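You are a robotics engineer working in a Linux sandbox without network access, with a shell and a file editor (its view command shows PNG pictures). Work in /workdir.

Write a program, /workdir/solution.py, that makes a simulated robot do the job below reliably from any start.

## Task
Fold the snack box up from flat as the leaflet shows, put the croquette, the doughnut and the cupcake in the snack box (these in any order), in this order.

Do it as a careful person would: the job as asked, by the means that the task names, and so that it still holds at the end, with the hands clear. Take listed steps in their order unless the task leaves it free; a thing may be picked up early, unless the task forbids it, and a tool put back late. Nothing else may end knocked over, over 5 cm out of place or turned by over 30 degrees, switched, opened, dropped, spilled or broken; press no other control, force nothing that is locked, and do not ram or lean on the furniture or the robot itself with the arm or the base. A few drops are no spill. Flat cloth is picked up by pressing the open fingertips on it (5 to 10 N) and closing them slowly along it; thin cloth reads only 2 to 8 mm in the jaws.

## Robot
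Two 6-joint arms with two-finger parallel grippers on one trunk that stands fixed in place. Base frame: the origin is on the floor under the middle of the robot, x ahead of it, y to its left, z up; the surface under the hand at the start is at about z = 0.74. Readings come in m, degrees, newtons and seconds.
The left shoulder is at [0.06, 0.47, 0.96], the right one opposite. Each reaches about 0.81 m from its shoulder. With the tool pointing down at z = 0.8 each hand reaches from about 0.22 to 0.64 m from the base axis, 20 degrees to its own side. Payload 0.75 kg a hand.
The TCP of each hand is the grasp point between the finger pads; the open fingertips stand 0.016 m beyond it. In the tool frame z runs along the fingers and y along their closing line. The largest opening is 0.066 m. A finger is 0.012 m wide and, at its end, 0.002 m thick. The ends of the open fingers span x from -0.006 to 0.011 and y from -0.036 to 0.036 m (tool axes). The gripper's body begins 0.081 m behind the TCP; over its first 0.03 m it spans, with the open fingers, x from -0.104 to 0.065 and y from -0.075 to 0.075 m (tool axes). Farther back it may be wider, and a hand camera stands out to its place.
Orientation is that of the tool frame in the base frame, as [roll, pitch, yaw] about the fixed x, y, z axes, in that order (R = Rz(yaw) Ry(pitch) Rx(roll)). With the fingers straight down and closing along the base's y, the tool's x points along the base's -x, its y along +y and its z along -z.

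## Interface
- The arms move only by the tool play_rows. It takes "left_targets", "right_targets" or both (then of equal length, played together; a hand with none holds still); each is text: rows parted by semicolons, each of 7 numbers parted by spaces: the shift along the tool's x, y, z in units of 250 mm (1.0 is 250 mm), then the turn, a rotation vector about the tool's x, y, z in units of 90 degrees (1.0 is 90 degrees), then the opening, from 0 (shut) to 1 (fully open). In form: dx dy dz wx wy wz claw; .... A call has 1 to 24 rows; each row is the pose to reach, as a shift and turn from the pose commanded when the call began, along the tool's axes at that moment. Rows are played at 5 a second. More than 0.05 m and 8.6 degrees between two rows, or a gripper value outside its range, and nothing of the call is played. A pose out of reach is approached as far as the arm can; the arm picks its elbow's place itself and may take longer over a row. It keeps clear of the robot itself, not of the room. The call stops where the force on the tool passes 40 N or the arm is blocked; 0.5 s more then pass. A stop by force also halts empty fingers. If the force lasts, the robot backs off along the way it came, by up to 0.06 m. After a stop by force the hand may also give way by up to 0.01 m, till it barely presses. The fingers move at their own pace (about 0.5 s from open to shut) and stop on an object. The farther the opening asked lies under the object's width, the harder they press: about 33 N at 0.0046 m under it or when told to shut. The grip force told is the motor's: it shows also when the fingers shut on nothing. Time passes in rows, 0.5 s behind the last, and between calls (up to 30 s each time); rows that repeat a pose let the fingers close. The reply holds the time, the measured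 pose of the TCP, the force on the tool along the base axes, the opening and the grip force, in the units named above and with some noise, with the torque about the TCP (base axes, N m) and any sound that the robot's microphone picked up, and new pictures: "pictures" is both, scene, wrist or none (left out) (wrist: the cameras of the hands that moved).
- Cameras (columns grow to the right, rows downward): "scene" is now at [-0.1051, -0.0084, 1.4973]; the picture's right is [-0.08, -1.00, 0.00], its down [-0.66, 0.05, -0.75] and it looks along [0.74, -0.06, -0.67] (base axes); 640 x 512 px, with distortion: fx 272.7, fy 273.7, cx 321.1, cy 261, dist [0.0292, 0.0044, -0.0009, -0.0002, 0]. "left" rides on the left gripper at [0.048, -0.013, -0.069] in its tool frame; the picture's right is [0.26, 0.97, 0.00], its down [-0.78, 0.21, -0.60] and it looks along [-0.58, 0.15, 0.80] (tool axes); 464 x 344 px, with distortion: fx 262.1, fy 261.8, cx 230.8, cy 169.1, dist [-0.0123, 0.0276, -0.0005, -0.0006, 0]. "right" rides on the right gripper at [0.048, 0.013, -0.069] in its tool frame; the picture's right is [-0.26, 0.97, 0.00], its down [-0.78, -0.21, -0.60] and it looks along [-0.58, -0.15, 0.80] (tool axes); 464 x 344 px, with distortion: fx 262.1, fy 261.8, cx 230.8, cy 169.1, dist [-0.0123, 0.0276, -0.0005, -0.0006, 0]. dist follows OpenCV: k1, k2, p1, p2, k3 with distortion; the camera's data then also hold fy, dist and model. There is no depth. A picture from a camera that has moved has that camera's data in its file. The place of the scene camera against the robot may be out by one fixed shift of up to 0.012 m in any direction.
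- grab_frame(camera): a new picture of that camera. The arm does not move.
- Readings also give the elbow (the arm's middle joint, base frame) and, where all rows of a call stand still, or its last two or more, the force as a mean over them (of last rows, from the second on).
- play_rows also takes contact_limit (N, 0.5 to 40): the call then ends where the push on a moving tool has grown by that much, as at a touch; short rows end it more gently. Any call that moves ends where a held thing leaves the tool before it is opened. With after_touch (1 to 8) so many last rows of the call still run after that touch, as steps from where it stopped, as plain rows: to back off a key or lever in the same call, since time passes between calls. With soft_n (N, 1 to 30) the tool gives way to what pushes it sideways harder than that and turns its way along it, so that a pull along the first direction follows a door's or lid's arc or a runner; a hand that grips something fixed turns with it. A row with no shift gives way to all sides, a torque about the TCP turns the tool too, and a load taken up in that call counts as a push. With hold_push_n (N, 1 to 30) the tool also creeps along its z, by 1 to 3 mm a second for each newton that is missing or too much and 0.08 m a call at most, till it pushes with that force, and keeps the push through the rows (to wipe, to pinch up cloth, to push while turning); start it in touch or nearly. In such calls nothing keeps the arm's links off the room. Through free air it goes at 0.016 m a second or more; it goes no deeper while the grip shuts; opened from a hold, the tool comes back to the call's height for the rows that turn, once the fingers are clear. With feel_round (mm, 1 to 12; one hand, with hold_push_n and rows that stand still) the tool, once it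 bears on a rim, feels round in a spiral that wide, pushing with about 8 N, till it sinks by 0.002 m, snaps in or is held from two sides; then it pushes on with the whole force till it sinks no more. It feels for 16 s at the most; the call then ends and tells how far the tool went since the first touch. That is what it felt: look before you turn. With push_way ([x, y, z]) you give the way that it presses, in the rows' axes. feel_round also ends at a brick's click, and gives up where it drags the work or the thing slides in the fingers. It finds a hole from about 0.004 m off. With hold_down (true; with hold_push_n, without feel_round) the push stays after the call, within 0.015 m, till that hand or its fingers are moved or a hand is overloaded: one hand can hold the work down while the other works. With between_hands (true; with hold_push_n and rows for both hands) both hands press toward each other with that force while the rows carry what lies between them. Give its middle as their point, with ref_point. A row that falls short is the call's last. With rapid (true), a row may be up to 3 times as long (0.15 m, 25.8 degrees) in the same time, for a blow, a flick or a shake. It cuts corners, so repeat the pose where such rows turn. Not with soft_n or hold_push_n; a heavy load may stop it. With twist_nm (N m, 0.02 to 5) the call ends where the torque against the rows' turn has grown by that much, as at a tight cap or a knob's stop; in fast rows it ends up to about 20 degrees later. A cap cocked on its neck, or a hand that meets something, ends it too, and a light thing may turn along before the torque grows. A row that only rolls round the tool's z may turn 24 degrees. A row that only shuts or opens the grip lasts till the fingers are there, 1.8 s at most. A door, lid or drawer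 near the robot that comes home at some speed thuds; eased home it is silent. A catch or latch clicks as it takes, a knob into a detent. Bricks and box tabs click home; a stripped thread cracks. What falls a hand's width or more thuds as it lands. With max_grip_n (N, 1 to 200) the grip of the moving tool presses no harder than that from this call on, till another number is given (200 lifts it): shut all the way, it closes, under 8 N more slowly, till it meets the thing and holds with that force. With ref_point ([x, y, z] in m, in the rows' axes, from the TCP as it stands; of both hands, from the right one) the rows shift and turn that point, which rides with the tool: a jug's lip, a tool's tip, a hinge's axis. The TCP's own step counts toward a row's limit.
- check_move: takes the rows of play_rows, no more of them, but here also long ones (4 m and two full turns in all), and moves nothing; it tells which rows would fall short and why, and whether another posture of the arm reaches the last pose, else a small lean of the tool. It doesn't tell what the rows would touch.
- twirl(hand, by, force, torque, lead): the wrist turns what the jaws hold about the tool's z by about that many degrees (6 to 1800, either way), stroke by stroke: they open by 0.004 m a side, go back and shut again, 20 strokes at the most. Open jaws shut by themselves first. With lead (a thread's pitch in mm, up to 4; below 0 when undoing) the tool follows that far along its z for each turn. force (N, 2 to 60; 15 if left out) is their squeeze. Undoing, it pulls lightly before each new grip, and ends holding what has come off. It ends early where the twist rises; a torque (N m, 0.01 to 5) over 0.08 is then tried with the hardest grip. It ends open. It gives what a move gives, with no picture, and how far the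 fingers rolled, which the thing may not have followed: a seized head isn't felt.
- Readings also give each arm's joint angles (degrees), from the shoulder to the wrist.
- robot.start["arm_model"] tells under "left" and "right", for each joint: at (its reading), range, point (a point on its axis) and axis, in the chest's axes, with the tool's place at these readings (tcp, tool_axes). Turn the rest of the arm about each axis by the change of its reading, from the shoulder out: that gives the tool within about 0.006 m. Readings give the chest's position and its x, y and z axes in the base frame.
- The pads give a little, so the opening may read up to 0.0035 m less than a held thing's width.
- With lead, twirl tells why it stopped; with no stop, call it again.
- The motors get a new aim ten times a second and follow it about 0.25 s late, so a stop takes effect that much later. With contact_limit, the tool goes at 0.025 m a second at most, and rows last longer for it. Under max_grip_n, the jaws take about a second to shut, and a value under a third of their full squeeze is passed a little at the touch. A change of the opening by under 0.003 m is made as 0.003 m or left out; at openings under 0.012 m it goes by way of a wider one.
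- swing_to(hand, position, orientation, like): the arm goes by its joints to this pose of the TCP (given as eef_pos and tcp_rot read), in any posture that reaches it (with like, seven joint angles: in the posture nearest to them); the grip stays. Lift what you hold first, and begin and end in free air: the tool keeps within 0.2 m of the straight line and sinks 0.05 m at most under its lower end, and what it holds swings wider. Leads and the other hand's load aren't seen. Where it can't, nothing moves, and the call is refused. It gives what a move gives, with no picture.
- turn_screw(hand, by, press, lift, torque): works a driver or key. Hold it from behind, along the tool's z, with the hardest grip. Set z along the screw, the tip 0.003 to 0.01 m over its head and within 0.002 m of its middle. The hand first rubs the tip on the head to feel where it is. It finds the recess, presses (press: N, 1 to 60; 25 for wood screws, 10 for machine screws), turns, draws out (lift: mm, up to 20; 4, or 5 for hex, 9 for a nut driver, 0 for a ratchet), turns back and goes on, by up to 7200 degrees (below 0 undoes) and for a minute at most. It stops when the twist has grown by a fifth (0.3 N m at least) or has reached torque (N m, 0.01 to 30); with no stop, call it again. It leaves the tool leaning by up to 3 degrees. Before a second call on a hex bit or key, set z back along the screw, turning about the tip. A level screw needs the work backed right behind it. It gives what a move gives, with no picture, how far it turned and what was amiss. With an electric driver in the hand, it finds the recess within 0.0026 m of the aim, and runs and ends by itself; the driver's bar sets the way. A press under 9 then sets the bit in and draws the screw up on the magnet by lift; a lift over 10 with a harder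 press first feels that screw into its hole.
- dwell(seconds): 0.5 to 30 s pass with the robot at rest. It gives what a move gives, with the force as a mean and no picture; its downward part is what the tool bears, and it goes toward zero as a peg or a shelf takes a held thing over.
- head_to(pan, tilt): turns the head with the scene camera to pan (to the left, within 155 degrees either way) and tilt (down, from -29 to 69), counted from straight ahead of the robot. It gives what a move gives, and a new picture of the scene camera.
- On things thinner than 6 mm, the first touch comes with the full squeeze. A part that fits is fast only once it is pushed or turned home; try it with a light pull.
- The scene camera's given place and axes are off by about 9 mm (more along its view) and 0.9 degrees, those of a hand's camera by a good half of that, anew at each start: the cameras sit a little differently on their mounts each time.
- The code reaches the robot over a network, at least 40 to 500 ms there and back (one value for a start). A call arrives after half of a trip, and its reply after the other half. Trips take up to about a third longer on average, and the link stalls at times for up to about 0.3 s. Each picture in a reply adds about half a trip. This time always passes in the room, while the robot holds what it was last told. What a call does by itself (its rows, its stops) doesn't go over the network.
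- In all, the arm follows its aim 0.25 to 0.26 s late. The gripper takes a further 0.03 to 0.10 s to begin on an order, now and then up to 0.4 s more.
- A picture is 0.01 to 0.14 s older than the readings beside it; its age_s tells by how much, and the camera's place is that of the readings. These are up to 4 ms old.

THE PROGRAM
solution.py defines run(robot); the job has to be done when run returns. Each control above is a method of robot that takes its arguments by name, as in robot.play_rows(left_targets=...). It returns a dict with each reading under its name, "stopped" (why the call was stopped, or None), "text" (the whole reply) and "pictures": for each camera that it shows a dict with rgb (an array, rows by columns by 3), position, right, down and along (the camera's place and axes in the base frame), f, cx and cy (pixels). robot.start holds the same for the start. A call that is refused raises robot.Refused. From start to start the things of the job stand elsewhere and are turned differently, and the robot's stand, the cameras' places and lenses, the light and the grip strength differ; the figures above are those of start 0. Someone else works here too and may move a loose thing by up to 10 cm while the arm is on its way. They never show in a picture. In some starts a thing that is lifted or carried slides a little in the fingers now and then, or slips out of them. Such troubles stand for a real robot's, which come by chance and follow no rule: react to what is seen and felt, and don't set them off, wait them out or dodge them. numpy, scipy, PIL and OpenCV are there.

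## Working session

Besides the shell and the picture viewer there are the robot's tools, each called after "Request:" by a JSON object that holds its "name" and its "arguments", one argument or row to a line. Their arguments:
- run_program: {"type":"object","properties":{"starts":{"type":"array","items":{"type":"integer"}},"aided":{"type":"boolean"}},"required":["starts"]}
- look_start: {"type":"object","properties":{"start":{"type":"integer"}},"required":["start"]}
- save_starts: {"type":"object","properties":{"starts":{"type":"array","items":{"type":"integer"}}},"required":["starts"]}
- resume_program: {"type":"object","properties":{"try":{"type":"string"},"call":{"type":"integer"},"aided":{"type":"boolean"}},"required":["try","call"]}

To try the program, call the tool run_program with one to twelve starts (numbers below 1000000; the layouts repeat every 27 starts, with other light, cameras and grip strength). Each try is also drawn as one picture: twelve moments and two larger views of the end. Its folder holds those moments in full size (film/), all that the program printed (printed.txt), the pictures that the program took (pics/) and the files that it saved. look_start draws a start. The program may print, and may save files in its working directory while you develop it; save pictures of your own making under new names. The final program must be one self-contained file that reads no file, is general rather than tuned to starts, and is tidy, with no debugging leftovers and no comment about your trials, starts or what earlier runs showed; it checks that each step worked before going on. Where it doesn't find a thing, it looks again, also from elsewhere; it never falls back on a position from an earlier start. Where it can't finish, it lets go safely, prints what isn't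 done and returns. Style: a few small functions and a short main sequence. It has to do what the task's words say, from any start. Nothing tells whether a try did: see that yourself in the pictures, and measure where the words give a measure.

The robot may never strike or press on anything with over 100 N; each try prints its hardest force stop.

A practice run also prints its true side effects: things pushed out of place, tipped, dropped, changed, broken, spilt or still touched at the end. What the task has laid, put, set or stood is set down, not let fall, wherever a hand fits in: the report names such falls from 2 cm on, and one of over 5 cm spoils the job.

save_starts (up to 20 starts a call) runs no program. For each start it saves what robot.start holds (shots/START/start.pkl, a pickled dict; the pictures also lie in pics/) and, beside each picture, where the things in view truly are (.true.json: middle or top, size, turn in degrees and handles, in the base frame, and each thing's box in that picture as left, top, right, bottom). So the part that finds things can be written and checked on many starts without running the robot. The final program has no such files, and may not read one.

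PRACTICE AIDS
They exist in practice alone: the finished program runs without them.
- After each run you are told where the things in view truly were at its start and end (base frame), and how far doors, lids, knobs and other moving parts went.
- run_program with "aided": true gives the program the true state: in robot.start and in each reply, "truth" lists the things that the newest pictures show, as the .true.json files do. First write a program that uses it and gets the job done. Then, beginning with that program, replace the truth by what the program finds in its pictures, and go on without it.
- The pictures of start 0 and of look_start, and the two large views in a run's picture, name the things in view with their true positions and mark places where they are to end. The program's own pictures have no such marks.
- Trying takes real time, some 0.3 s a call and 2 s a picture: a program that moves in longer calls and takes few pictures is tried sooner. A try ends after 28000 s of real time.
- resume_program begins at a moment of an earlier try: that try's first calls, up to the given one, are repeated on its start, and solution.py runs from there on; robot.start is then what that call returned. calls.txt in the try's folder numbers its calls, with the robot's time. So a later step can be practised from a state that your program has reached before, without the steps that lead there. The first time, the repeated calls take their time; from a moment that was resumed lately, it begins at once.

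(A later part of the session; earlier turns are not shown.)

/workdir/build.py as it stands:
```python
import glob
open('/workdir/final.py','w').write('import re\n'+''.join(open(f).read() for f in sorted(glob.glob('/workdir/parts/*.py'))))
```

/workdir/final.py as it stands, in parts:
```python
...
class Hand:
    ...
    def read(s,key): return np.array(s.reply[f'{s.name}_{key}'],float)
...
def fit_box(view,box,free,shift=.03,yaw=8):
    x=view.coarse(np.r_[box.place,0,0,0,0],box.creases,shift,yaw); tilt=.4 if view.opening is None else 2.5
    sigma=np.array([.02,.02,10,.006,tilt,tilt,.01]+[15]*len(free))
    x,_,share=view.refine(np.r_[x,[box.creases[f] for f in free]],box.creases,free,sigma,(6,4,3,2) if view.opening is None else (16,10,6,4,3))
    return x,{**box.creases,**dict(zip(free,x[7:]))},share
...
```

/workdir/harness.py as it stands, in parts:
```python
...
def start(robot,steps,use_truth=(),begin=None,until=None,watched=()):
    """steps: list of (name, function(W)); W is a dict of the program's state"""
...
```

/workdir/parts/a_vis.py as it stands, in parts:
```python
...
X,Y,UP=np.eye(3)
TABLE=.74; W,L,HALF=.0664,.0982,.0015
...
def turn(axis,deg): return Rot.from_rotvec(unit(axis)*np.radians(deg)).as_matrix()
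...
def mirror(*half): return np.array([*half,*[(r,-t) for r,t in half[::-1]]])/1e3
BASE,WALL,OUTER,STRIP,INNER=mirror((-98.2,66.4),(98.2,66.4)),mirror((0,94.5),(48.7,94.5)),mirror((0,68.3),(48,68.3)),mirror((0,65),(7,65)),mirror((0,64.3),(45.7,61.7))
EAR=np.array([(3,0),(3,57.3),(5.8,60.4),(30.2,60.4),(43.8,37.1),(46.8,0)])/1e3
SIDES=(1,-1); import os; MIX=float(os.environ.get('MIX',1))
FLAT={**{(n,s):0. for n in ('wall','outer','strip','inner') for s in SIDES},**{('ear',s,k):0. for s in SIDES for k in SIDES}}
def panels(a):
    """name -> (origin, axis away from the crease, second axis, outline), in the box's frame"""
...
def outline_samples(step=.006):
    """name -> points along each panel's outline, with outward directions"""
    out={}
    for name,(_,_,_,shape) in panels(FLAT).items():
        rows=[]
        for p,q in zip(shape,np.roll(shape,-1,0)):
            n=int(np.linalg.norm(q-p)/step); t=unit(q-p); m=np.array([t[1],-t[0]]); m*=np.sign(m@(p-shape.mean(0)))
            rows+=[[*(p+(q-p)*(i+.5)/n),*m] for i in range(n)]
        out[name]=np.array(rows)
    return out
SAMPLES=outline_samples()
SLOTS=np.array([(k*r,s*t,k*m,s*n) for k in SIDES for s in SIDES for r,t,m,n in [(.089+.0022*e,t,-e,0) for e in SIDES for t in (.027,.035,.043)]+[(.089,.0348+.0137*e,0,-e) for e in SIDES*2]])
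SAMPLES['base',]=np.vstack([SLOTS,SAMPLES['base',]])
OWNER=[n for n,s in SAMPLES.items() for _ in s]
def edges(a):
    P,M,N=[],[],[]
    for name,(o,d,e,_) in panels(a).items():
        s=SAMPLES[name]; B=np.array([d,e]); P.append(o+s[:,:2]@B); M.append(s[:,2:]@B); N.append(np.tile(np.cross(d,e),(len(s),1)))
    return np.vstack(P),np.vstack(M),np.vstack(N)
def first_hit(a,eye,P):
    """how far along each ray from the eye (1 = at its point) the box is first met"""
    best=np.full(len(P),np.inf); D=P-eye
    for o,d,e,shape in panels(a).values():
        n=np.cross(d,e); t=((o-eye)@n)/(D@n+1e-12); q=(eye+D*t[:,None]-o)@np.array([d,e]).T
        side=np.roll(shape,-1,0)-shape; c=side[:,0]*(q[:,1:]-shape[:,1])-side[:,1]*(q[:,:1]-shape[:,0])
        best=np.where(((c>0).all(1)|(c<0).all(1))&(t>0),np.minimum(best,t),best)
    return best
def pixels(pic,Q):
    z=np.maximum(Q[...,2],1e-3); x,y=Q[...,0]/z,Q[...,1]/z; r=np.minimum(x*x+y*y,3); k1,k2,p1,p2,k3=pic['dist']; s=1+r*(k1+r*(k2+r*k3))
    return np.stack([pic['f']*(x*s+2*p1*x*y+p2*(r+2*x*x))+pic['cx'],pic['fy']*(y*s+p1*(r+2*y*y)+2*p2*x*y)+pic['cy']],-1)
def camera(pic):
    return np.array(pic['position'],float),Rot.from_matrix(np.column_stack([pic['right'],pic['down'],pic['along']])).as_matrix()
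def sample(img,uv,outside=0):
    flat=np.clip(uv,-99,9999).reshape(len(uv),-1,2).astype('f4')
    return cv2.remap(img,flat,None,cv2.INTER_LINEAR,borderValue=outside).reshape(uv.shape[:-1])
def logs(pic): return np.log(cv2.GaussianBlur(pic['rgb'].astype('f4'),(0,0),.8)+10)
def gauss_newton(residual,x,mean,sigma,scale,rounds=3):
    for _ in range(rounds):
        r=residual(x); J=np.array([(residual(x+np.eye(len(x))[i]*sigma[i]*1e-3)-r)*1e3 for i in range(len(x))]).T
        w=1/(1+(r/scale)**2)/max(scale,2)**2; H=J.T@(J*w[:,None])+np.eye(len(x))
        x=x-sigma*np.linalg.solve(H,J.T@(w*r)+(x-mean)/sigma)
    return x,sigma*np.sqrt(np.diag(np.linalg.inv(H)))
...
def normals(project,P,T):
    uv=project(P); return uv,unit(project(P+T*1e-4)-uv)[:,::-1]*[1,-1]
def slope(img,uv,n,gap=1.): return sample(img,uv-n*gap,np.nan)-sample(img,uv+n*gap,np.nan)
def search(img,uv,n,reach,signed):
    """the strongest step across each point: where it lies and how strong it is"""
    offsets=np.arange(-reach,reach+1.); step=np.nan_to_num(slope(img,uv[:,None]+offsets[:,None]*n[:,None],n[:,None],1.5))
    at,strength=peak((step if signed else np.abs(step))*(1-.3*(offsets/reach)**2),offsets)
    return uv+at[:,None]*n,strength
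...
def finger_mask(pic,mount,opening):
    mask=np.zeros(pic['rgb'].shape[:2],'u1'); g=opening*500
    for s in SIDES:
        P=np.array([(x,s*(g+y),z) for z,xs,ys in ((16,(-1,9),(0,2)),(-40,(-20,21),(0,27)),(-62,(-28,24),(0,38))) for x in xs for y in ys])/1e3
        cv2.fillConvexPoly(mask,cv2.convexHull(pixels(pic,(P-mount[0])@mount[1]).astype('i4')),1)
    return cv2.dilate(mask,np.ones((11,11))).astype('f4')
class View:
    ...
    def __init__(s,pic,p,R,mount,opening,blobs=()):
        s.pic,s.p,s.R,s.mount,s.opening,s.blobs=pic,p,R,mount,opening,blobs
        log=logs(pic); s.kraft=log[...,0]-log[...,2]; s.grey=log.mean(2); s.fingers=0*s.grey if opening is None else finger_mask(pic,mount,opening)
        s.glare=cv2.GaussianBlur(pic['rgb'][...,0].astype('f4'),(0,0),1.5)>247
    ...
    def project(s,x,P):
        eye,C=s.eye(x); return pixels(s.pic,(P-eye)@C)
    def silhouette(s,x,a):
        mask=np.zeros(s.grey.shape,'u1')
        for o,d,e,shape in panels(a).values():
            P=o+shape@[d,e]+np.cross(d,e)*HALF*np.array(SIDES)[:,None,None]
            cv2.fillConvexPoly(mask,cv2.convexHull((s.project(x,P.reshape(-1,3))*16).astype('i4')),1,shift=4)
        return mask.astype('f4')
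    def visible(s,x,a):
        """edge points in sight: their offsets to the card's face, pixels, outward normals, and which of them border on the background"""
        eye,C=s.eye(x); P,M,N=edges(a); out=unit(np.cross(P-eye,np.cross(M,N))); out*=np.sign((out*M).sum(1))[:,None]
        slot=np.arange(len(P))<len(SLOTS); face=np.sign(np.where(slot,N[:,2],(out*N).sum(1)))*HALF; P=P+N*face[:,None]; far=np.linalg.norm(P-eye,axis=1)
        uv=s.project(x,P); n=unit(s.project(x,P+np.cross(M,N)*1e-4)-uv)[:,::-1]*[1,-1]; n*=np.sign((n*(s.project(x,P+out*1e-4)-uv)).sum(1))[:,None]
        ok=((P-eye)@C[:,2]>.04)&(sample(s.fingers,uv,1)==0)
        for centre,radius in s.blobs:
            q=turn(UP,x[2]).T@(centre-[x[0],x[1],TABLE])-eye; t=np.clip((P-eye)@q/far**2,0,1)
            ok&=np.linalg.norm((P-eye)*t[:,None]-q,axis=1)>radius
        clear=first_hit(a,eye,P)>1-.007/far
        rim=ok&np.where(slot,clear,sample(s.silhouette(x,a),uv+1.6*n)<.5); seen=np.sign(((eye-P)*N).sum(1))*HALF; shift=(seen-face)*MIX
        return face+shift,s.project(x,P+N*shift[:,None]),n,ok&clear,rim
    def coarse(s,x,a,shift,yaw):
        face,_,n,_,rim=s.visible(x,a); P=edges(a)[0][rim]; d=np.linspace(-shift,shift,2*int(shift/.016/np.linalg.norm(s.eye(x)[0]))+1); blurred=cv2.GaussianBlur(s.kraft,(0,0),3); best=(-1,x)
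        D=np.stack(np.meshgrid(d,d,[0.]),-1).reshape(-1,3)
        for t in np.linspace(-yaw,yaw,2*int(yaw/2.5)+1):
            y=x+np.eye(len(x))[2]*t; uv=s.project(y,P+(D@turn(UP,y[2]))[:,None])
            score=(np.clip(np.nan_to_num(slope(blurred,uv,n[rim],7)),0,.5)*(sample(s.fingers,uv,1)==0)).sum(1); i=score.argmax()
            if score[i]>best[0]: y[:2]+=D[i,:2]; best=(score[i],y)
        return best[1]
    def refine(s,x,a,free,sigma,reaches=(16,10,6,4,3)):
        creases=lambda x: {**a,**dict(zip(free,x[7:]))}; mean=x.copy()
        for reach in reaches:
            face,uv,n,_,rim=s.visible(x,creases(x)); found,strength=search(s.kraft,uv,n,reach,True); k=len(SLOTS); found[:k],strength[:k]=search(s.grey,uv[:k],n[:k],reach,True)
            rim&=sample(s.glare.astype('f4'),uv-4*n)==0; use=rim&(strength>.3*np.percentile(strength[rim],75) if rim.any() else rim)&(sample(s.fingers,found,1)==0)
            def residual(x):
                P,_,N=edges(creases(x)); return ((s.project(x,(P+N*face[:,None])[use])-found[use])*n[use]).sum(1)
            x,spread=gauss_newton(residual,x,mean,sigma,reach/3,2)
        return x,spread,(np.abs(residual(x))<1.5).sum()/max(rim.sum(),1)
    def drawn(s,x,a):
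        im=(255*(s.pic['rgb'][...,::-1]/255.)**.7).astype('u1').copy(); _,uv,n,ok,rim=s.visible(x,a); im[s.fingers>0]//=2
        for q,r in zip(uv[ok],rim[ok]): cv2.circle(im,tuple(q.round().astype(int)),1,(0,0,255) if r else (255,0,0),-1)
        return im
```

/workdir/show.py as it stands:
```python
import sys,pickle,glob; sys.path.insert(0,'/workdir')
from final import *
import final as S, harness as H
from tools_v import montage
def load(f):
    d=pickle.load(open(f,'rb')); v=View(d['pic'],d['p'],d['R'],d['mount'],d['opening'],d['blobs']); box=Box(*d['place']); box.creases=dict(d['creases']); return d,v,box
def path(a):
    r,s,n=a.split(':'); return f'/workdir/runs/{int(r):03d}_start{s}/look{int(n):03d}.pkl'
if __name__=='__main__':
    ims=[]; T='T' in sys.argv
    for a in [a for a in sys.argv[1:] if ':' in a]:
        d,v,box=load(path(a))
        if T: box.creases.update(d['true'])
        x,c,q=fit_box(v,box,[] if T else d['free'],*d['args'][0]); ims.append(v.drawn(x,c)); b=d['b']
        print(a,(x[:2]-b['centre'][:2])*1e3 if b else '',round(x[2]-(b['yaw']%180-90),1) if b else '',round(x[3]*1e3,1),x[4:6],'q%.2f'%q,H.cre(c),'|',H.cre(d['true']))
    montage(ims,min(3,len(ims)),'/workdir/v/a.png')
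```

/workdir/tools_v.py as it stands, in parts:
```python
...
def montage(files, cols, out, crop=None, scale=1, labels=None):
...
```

View /workdir/v/a.png

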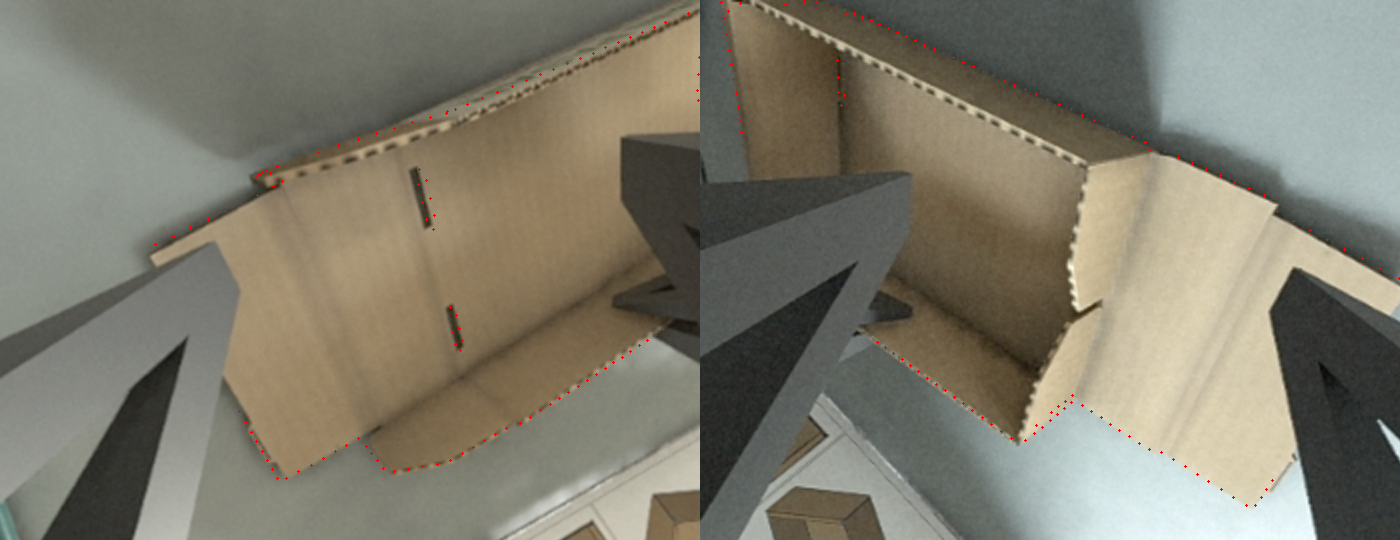

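```bash
cd /workdir && python3 - <<'E'
s=open('/workdir/parts/a_vis.py').read()
s=s.replace("; import os; MIX=float(os.environ.get('MIX',1))","")
s=s.replace("""        out[name]=np.array(rows)
""","""        rows=np.array(rows); r,t,m,n=rows.T; label={'base':(abs(n)>.5)&(abs(r)<.07),'wall':(m<-.5)&(abs(t)<.07)}.get(name[0],r<-1)
        out[name]=rows[~label]
""")
s=s.replace("SAMPLES['base',]=np.vstack([SLOTS,SAMPLES['base',]])\nOWNER=[n for n,s in SAMPLES.items() for _ in s]\n","SAMPLES['base',]=np.vstack([SLOTS,SAMPLES['base',]])\n")
s=s.replace("    return np.vstack(P),np.vstack(M),np.vstack(N)","    P[0][:len(SLOTS),2]+=HALF\n    return np.vstack(P),np.vstack(M),np.vstack(N)")
a=s.index("    def silhouette"); b=s.index("    def drawn")
s=s[:a]+'''    def silhouette(s,x,a):
        mask=np.zeros(s.grey.shape,'u1')
        for o,d,e,shape in panels(a).values():
            cv2.fillConvexPoly(mask,(s.project(x,o+shape@[d,e])*16).astype('i4'),1,shift=4)
        return mask.astype('f4')
    def visible(s,x,a):
        """the edge points' pixels and outward normals, and which of them show against the background or a slot"""
        eye,C=s.eye(x); P,M,N=edges(a); far=np.linalg.norm(P-eye,axis=1)
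        uv,n=normals(lambda P: s.project(x,P),P,np.cross(M,N)); n*=np.sign((n*(s.project(x,P+M*1e-4)-uv)).sum(1))[:,None]
        ok=((P-eye)@C[:,2]>.04)&(sample(s.hidden,uv-4*n,1)==0)&(sample(s.hidden,uv,1)==0)
        for centre,radius in s.blobs:
            q=turn(UP,x[2]).T@(centre-[x[0],x[1],TABLE])-eye; t=np.clip((P-eye)@q/far**2,0,1)
            ok&=np.linalg.norm((P-eye)*t[:,None]-q,axis=1)>radius
        rim=sample(s.silhouette(x,a),uv+1.8*n)<.5; k=len(SLOTS); rim[:k]=first_hit(a,eye,P[:k])>.99
        return uv,n,ok&rim
    def coarse(s,x,a,shift,yaw):
        _,n,rim=s.visible(x,a); P=edges(a)[0][rim]; d=np.linspace(-shift,shift,2*int(shift/.016/np.linalg.norm(s.eye(x)[0]))+1); blurred=cv2.GaussianBlur(s.kraft,(0,0),3); best=(-1,x)
        D=np.stack(np.meshgrid(d,d,[0.]),-1).reshape(-1,3)
        for t in np.linspace(-yaw,yaw,2*int(yaw/2.5)+1) if rim.any() else ():
            y=x+np.eye(len(x))[2]*t; uv=s.project(y,P+(D@turn(UP,y[2]))[:,None])
            score=(np.clip(np.nan_to_num(slope(blurred,uv,n[rim],7)),0,.5)*(sample(s.hidden,uv,1)==0)).sum(1); i=score.argmax()
            if score[i]>best[0]: y[:2]+=D[i,:2]; best=(score[i],y)
        return best[1]
    def refine(s,x,a,free,sigma,reaches=(16,10,6,4,3)):
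        creases=lambda x: {**a,**dict(zip(free,x[7:]))}; mean=x.copy()
        for reach in reaches:
            uv,n,rim=s.visible(x,creases(x)); found,strength=search(s.kraft,uv,n,reach,True); k=len(SLOTS); found[:k],strength[:k]=search(s.grey,uv[:k],n[:k],reach,True)
            if rim.sum()<25: return x,sigma,0
            use=rim&(strength>max(.06,.3*np.percentile(strength[rim],75)))&(sample(s.hidden,found,1)==0)
            residual=lambda x: ((s.project(x,edges(creases(x))[0][use])-found[use])*n[use]).sum(1)
            x,spread=gauss_newton(residual,x,mean,sigma,reach/3,2)
        return x,spread,(np.abs(residual(x))<1.8).sum()/rim.sum()
    def drawn(s,x,a):
        im=(255*(s.pic['rgb'][...,::-1]/255.)**.7).astype('u1').copy(); uv,n,rim=s.visible(x,a); im[s.hidden>0]//=2
        for q in uv[rim]: cv2.circle(im,tuple(q.round().astype(int)),1,(0,0,255),-1)
        return im
'''
a=s.index("s.fingers=0*s.grey"); b=s.index("    def eye")
s=s[:a]+"s.hidden=(cv2.GaussianBlur(pic['rgb'][...,0],(0,0),3)>251).astype('f4')*(s.kraft>.03)\n        if opening is not None: s.hidden+=finger_mask(pic,mount,opening)\n"+s[b:]
open('/workdir/parts/a_vis.py','w').write(s)
E
python3 build.py;  python3 v/e6.py '061*,062*,063*' v; cat > v/e7.py <<'E'
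"""scene fits"""
import sys; sys.path.insert(0,'/workdir')
from show import *
rows=[]
for f in sorted(sum([glob.glob(f'/workdir/runs/{g}/scene*.pkl') for g in sys.argv[1].split(',')],[])):
    d,v,box=load(f); b=d['b']
    if not b or b['tilt']>4: continue
    for k,a in d['true'].items():
        if abs(box.creases[k]-a)>18: box.creases[k]=a+5
    x,c,q=S.fit_box(v,box,[],*d['args'][0]); e=(x[2]-(b['yaw']%180-90)+90)%180-90; rows.append((len(d['blobs']),q,abs(e)))
    if q<.5 or abs(e)>1.8: print(f.split('/')[-2][:11],f[-7:-4],'q%.2f y%.1f'%(q,e),((x[:2]-b['centre'][:2])*1e3).round())
r=np.array(rows)
for n in np.unique(r[:,0]): a=r[r[:,0]==n]; print(n,len(a),'q',np.percentile(a[:,1],[0,10,50]).round(2),'yaw',np.percentile(a[:,2],[50,90,100]).round(1))
E
python3 v/e7.py '061*,062*,063*'
```

```text
061_start15 099 q0.19 [-14 -35  -2] F+9 N+5
061_start15 235 q0.91 [ 0 -2 -2] F+2 N-7
061_start15 258 q0.95 [-1  1 -4] F+2 N-1 eFr-11 eNr+0
061_start15 288 q0.98 [ 1 -3 -1] F+2 N-0 or+2
061_start15 313 q0.88 [ 4 -6  0] F+3 N-6 or+2 sr+5 ir-4
061_start16 185 q0.90 [-29   6   4] F+1 N+2
061_start16 211 q0.93 [-9  0  4] F+2 N-6 eFr-15 eNr+3
061_start16 242 q0.94 [-13   0   6] F+2 N-2 or+2
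061_start16 265 q0.98 [-11   0   4] F+1 N-13 or+2 sr+6 ir+5
062_start15 257 q0.86 [ 1  0 -2] F+5 N-4
062_start15 259 q0.67 [2 0 1] F+6 N+9
062_start21 203 q0.93 [ 2  5 -1] F+7 N+2
062_start21 239 q0.96 [-6  2 -1] F+4 N-6
062_start21 263 q0.93 [-4  4 -1] F+4 N-6
062_start21 296 q0.89 [-6 -1  0] F+5 N-1 or+2
062_start21 320 q0.97 [-4 -3 -1] F+5 N-7 or+2
062_start21 330 q0.82 [10 10  2] F+5 N+1
062_start21 332 q0.85 [ 2  6 -2] F+4 N+28
062_start4 132 q0.90 [ 3  5 -1] F+6 N+1
062_start5 192 q0.93 [-5 -3 -1] F+3 N-3
062_start5 220 q0.90 [-2 -1 -1] F+3 N-1
062_start5 222 q0.87 [-2 -3  0] F+4 N-1
063_start21 323 q0.96 [ 3 -3  0] F-1 N-9 or+0
063_start21 343 q0.95 [ 2  5 -7] F+3 N-8
063_start21 370 q0.92 [ 0  4 -4] F+3 N-14
063_start21 392 q0.88 [ 1  2 -5] F+3 N-7 ol+2
063_start21 418 q0.75 [16 -5 -4] F+7 N+5 ol+3
063_start21 420 q0.98 [ 1  4 -5] F+3 N+5 ol-2
top 71 q [0.2 0.9 1. ] angle [ 2.   4.6 27.5]
end 23 q [0.7 0.9 0.9] angle [ 6.2 12.4 14.7]
time 0.13
062_start5 079 q0.69 y-2.8 [34. -7.]
0.0 7 q [0.7 0.7 0.8] yaw [0.5 0.7 0.8]
5.0 75 q [0.7 0.8 0.8] yaw [0.5 1.  2.8]
10.0 17 q [0.7 0.8 0.8] yaw [0.5 0.8 0.9]
```

```bash
cd /workdir && cat > v/e8.py <<'E'
import sys; sys.path.insert(0,'/workdir')
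from show import *
rows=[]
for f in sorted(sum([glob.glob(f'/workdir/runs/{g}/look*.pkl') for g in sys.argv[1].split(',')],[])):
    d,v,box=load(f); b=d['b']
    if not b or b['tilt']>1 or np.linalg.norm(box.place[:2]-b['centre'][:2])>.035: continue
    box.creases.update(d['true']); x,c,q=S.fit_box(v,box,[('wall',1),('wall',-1)],.04,10)
    for s in (1,-1):
        if ('wall',s) in d['true']: rows.append((bool(len(d['blobs'])),s,d['true']['wall',s],c['wall',s]-d['true']['wall',s],x[3]*1e3))
r=np.array(rows)
for end,s,lo,hi in [(0,s,lo,hi) for s in (1,-1) for lo,hi in ((-5,5),(5,30),(30,60),(60,100))]+[(1,1,60,100)]:
    a=r[(r[:,0]==end)&(r[:,1]==s)&(r[:,2]>lo)&(r[:,2]<=hi)]
    if len(a): print(f'{end} {s:+d} {hi} n{len(a)} {np.median(a[:,3]):.1f}±{a[:,3].std():.1f} dz{a[:,4].mean():.1f}',end=' | ')
print()
E
python3 v/e8.py '061*,062*,063*'; sed -i 's/(48.7,94.5)/(47,94.5)/' parts/a_vis.py; python3 build.py; python3 v/e8.py '061*,062*,063*'; python3 - <<'E'
import pickle,json,cv2,numpy as np
ims=[]
for n in range(27):
    s=pickle.load(open(f'/workdir/shots/{n}/start.pkl','rb')); T={t['name']:t for t in json.load(open(f'/workdir/shots/{n}/pics/000_right.true.json'))['things']}
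    if sum(k in T for k in ('croquette','doughnut','cupcake'))>=3: ims.append(s['pictures']['right']['rgb'][...,::-1]); print(n,end=' ')
import sys; sys.path.insert(0,'/workdir')
from tools_v import montage
montage(ims[:9],3,'/workdir/v/a.png')
E
```

```text
0 +1 5 n43 0.2±2.1 dz-3.1 | 0 +1 30 n9 1.6±1.2 dz0.5 | 0 +1 60 n10 3.5±1.9 dz0.5 | 0 +1 100 n8 1.9±0.8 dz-2.0 | 0 -1 5 n15 -0.4±2.0 dz-2.4 | 0 -1 30 n17 0.1±1.7 dz-4.2 | 0 -1 60 n5 -1.2±1.0 dz-3.0 | 0 -1 100 n33 0.0±0.9 dz-0.5 | 1 +1 100 n21 2.5±1.3 dz-1.0 | 
0 +1 5 n43 1.2±1.6 dz-4.2 | 0 +1 30 n9 -1.0±1.0 dz-1.7 | 0 +1 60 n10 0.3±1.5 dz-0.2 | 0 +1 100 n8 0.1±1.1 dz-1.2 | 0 -1 5 n15 -0.9±2.2 dz-3.8 | 0 -1 30 n17 -3.1±8.7 dz-5.3 | 0 -1 60 n5 -3.9±0.7 dz-3.2 | 0 -1 100 n33 0.0±2.2 dz-1.4 | 1 +1 100 n21 0.2±1.4 dz-0.8 | 
0 1 2 3 4 5 6 7 8 9 10 11 12 13 14 15 16 17 18 19 20 21 22 23 24 25 26 
```

View /workdir/v/a.png

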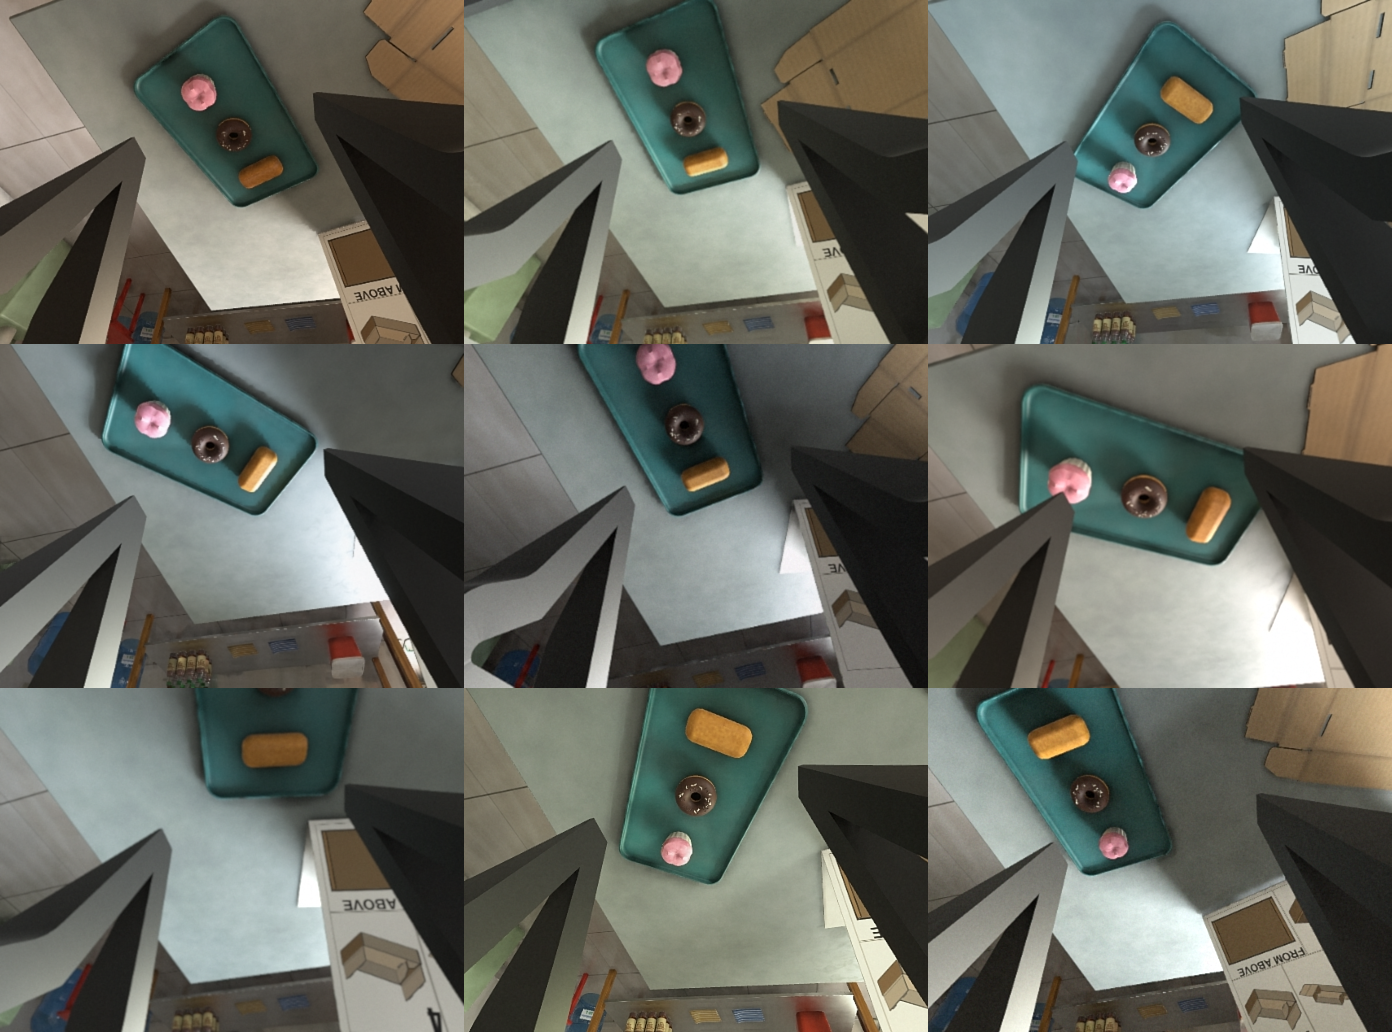

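```bash
cd /workdir && sed -i 's/(47,94.5)/(48,94.5)/' parts/a_vis.py && python3 build.py && cat > v/f1.py <<'E'
import sys,pickle,json; sys.path.insert(0,'/workdir')
from final import *
np.set_printoptions(precision=2,suppress=True,linewidth=200)
S={}; crops=[]
for n in range(27):
    s=pickle.load(open(f'/workdir/shots/{n}/start.pkl','rb'))
    for c in ('scene','right'):
        T={t['name']:t for t in json.load(open(f'/workdir/shots/{n}/pics/000_{c}.true.json'))['things']}; pic=s['pictures'][c]; l=logs(pic)
        F=np.stack([l[...,0]-l[...,1],l[...,2]-l[...,1],l[...,1]],-1)
        eye,C=camera(pic); G=np.stack(np.meshgrid(np.arange(.33,.62,.01),np.arange(-.45,.3,.01),[.74]),-1).reshape(-1,3); uv=pixels(pic,(G-eye)@C).round().astype(int)
        ok=(uv>0).all(1)&(uv<l.shape[1::-1]).all(1); v=F[uv[ok,1],uv[ok,0]]; v=v[(abs(v[:,0])<.15)&(abs(v[:,1])<.2)&(v[:,2]>4.2)]; ref=np.median(v,0); S.setdefault((c,'table'),[]).append(ref)
        for name in ('croquette','doughnut','cupcake'):
            if name in T:
                k=[k for k in T[name] if 'box' in k or 'picture' in k][0]; x0,y0,x1,y1=T[name][k]; w,h=x1-x0,y1-y0
                if min(w,h)<6 or y0<2: continue
                S.setdefault((c,name),[]).append(np.median(F[int(y0+.28*h):int(y1-.28*h)+1,int(x0+.28*w):int(x1-.28*w)+1].reshape(-1,3),0)-ref)
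        if c=='scene':
            b=T['snack box']['centre']; u=pixels(pic,(np.array(b)-eye)@C).round().astype(int); S.setdefault((c,'kraft'),[]).append(np.median(F[u[1]-8:u[1]+8,u[0]-8:u[0]+8].reshape(-1,3),0)-ref)
            crops.append(cv2.resize(pic['rgb'][200:380,320:520,::-1],None,fx=1.15,fy=1.15)); print(n,[k[:3] for k in ('croquette','doughnut','cupcake') if k not in T],end=' ')
print()
for k,v in S.items(): v=np.array(v); print(k,len(v),*np.percentile(v,[0,10,50,90,100],axis=0).T)
from tools_v import montage
montage(crops[:24],6,'/workdir/v/a.png')
E
python3 v/f1.py
```

```text
0 [] 1 [] 2 [] 3 [] 4 [] 5 [] 6 [] Traceback (most recent call last):
  File "/workdir/v/f1.py", line 14, in <module>
    k=[k for k in T[name] if 'box' in k or 'picture' in k][0]; x0,y0,x1,y1=T[name][k]; w,h=x1-x0,y1-y0
      ~~~~~~~~~~~~~~~~~~~~~~~~~~~~~~~~~~~~~~~~~~~~~~~~~~~~^^^
IndexError: list index out of range
```

View /workdir/v/a.png

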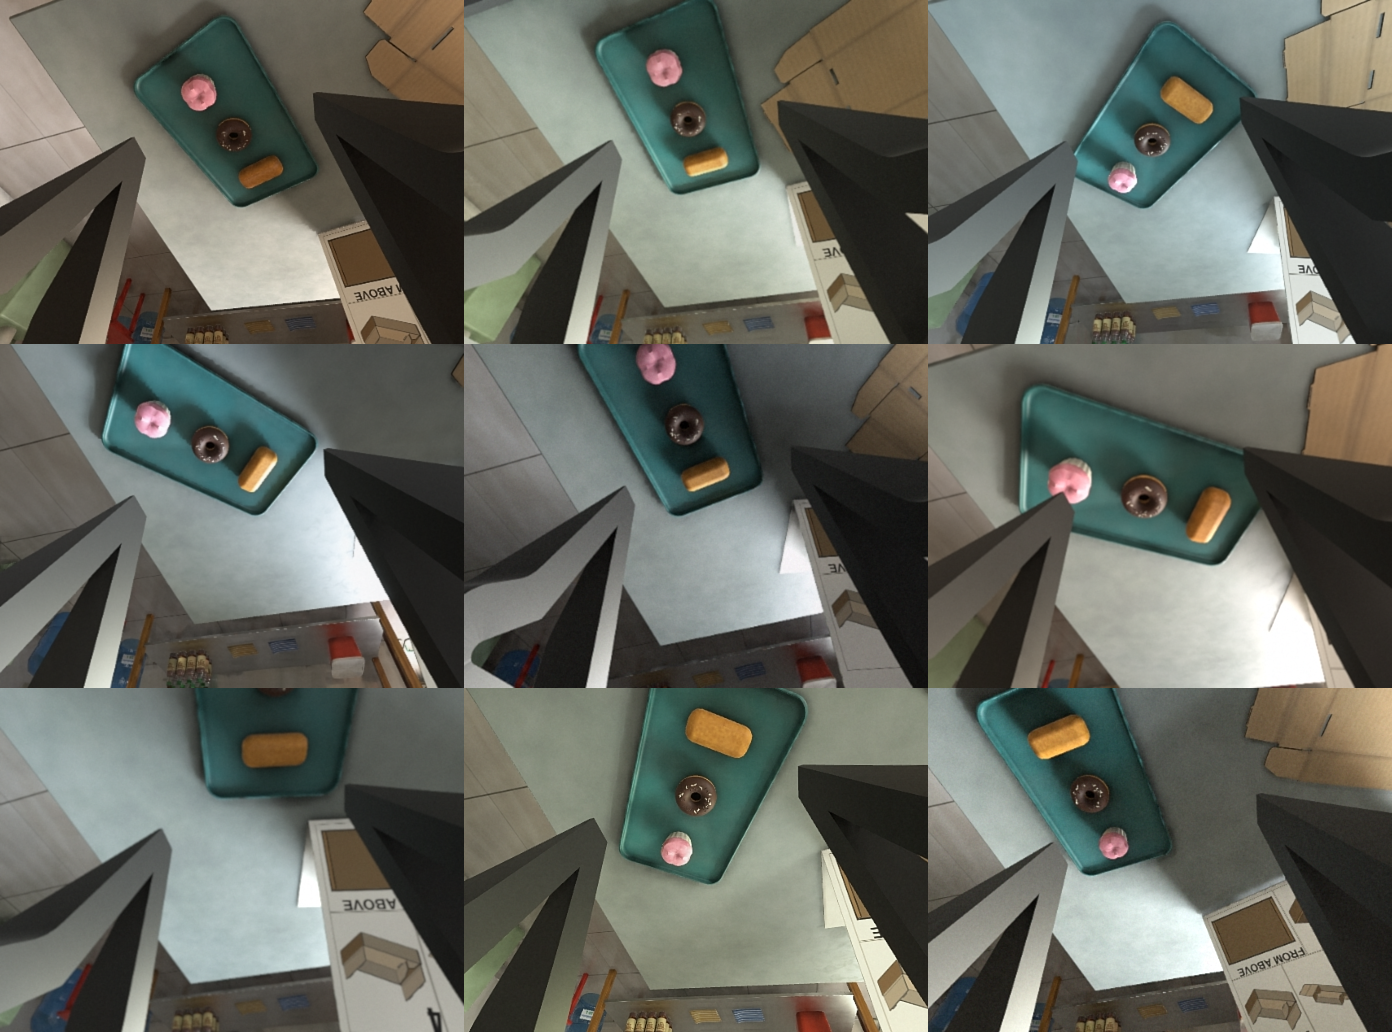

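```bash
cd /workdir && ls && wc -l parts/*.py harness.py solution.py && cat parts/b_hand.py
```

```text
__pycache__
build.py
dev.py
fake.py
fake2.py
final.py
fitk.py
harness.py
last.sh
lay.py
o.sh
p.sh
parts
parts_old62
pics
prim.py
reach.py
runs
shots
show.py
solution.py
st.py
start0
tools_v.py
v
vis.py
  147 parts/a_vis.py
   85 parts/b_hand.py
   34 parts/c_look.py
  120 parts/d_fold.py
   80 harness.py
   25 solution.py
  491 total
class Failed(Exception):
    pass
def down(bulge,*leans):
    """tool axes: fingers down, the back of the gripper toward bulge; each (direction, degrees) swings the fingertips that way"""
    R=np.column_stack([-bulge,np.cross(UP,bulge),-UP])
    for way,deg in leans: R=turn(np.cross(-UP,way),deg)@R
    return R
def tip(R,claw=0,toward=None):
    """from the TCP to a fingertip: of open jaws, the one that lies toward the given way"""
    side=0 if toward is None else np.sign(R[:,1]@toward)
    return R@[.004,side*claw*JAWS/2,.016]
def tip_at(point,R,claw=0,toward=None): return point-tip(R,claw,toward),R,claw
def angle_between(A,B): return np.degrees(Rot.from_matrix(A.T@B).magnitude())
JAWS=.066
STAY=(None,None,None)
class Box:
    def __init__(s,x,y,yaw): s.place=np.array([x,y,yaw]); s.creases=dict(FLAT)
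    @property
    def centre(s): return np.array([*s.place[:2],TABLE])
    @property
    def far(s): return turn(UP,s.place[2])@X
    @property
    def left(s): return turn(UP,s.place[2])@Y
class Hand:
    def __init__(s,robot,name):
        s.robot,s.name,s.side,s.reply=robot,name,1 if name=='left' else -1,robot.start
        s.rise,s.spin,s.twist=0.,0.,np.eye(3); s.aim=(*s.pose,1.)
        s.mount=calibrate(robot.start['pictures'][name],*s.read_pose)
    def read(s,key): return np.array(s.reply[f'{s.name}_{key}'],float)
    @property
    def read_pose(s): return s.read('eef_pos'),Rot.from_euler('xyz',s.read('tcp_rot'),degrees=True).as_matrix()
    @property
    def pose(s): p,R=s.read_pose; return p+UP*s.rise,s.twist@R
    @property
    def gap(s): return float(s.read('opening'))
    def give(s,force):
        """how far the soft arm has to be commanded aside to push with this force"""
        out=(s.pose[0]-[.06,.47*s.side,0])*[1,1,0]; across=np.cross(UP,out)
        return np.array(force)*.001+across*(across@force)*(1/48-.001/(out@out))
    def correct(s,rise,twist):
        s.aim=(s.aim[0]+UP*(rise-s.rise),twist@s.twist.T@s.aim[1],s.aim[2]); s.rise,s.twist=rise,twist
    def ease(s):
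        """counts the load as lag, so that the next move takes it off"""
        s.aim=(s.pose[0]-s.give(s.read('force')),*s.aim[1:])
    def take(s,box): s.load=(s.pose[0],s.aim[1],box.place.copy())
    def sync(s): s.aim=(*s.pose,s.aim[2])
    def move(s,*path,step=.03,swing=8,**options):
        """plays through waypoints (position, axes, claw), where None keeps a value; returns why it stopped"""
        rows=[]; p0,R0,c0=s.aim
        for point in path:
            p,R,c=[old if new is None else new for old,new in zip((p0,R0,c0),point)]
            w=Rot.from_matrix(R0.T@R).as_rotvec(); n=1+int(max(np.linalg.norm(p-p0)/step,angle_between(R0,R)/swing))
            rows+=[(p0+(p-p0)*f,R0@Rot.from_rotvec(w*f).as_matrix(),c0+(c-c0)*f) for f in np.arange(1,n+1)/n]
            p0,R0,c0=p,R,c
        while rows:
            p0,R0,_=s.aim; batch=rows[:22]
            text=';'.join(' '.join(f'{v:.5f}' for v in (*(R0.T@s.twist@(p-p0)/.25),*(Rot.from_matrix(R0.T@R).as_rotvec()/(np.pi/2)),np.clip(c,0,1))) for p,R,c in batch)
            s.reply=s.robot.play_rows(**{s.name+'_targets':text},**options); s.aim=batch[-1]; why=s.reply['stopped']
            if why:
                s.sync(); row=re.search(r'in row (\d+)',why)
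                if 'held thing' in why and row: return s.move(*rows[min(int(row[1]),len(rows)-1):],step=step*1.5,swing=swing,**options)
                return why
            rows=rows[22:]
    def shift(s,by,**options): return s.move((s.aim[0]+by,None,None),**options)
    def settle(s,p,R,claw,tolerance=.0015,**options):
        """goes to a pose in free air and takes out the arm's lag"""
        s.move((p,R,claw),**options)
        for _ in range(3):
            if np.linalg.norm(s.pose[0]-p)<tolerance and angle_between(s.pose[1],R)<1.5: break
            s.sync(); s.move((p,R,claw),**options)
    def follow(s,path,most=.014,gain=.6):
        """keeps to a path against a load, leading it by no more than most"""
        lead=np.zeros(3)
        for p,R,claw in path:
            s.move((p+lead,R,claw),STAY,step=.006,swing=4)
            lead=lead+gain*(p-s.pose[0]); lead*=min(1,most/np.linalg.norm(lead))
    def pressing(s,force): return dict(hold_push_n=force,push_way=[float(v) for v in s.aim[1].T@s.twist@-UP])
    def wait(s,seconds): s.reply=s.robot.dwell(seconds=seconds)
    def view(s,target,R,distance,claw):
        eye,C=s.mount; p=target-R@(C@unit([0,-.12,1]))*distance-R@eye
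        s.move((p,R,claw)); s.move(STAY,pictures='both'); p,R=s.read_pose
        return View(s.reply['pictures'][s.name],p,turn(UP,s.spin)@R,s.mount,s.gap)
    def blobs(s):
        """balls that cover the gripper, for what it hides"""
        p,R=s.pose; return [(p-R[:,2]*back,size) for back,size in ((0,.015+s.gap/2),(.03,.025+s.gap/2),(.06,.04+s.gap/2),(.13,.095),(.2,.06))]
```

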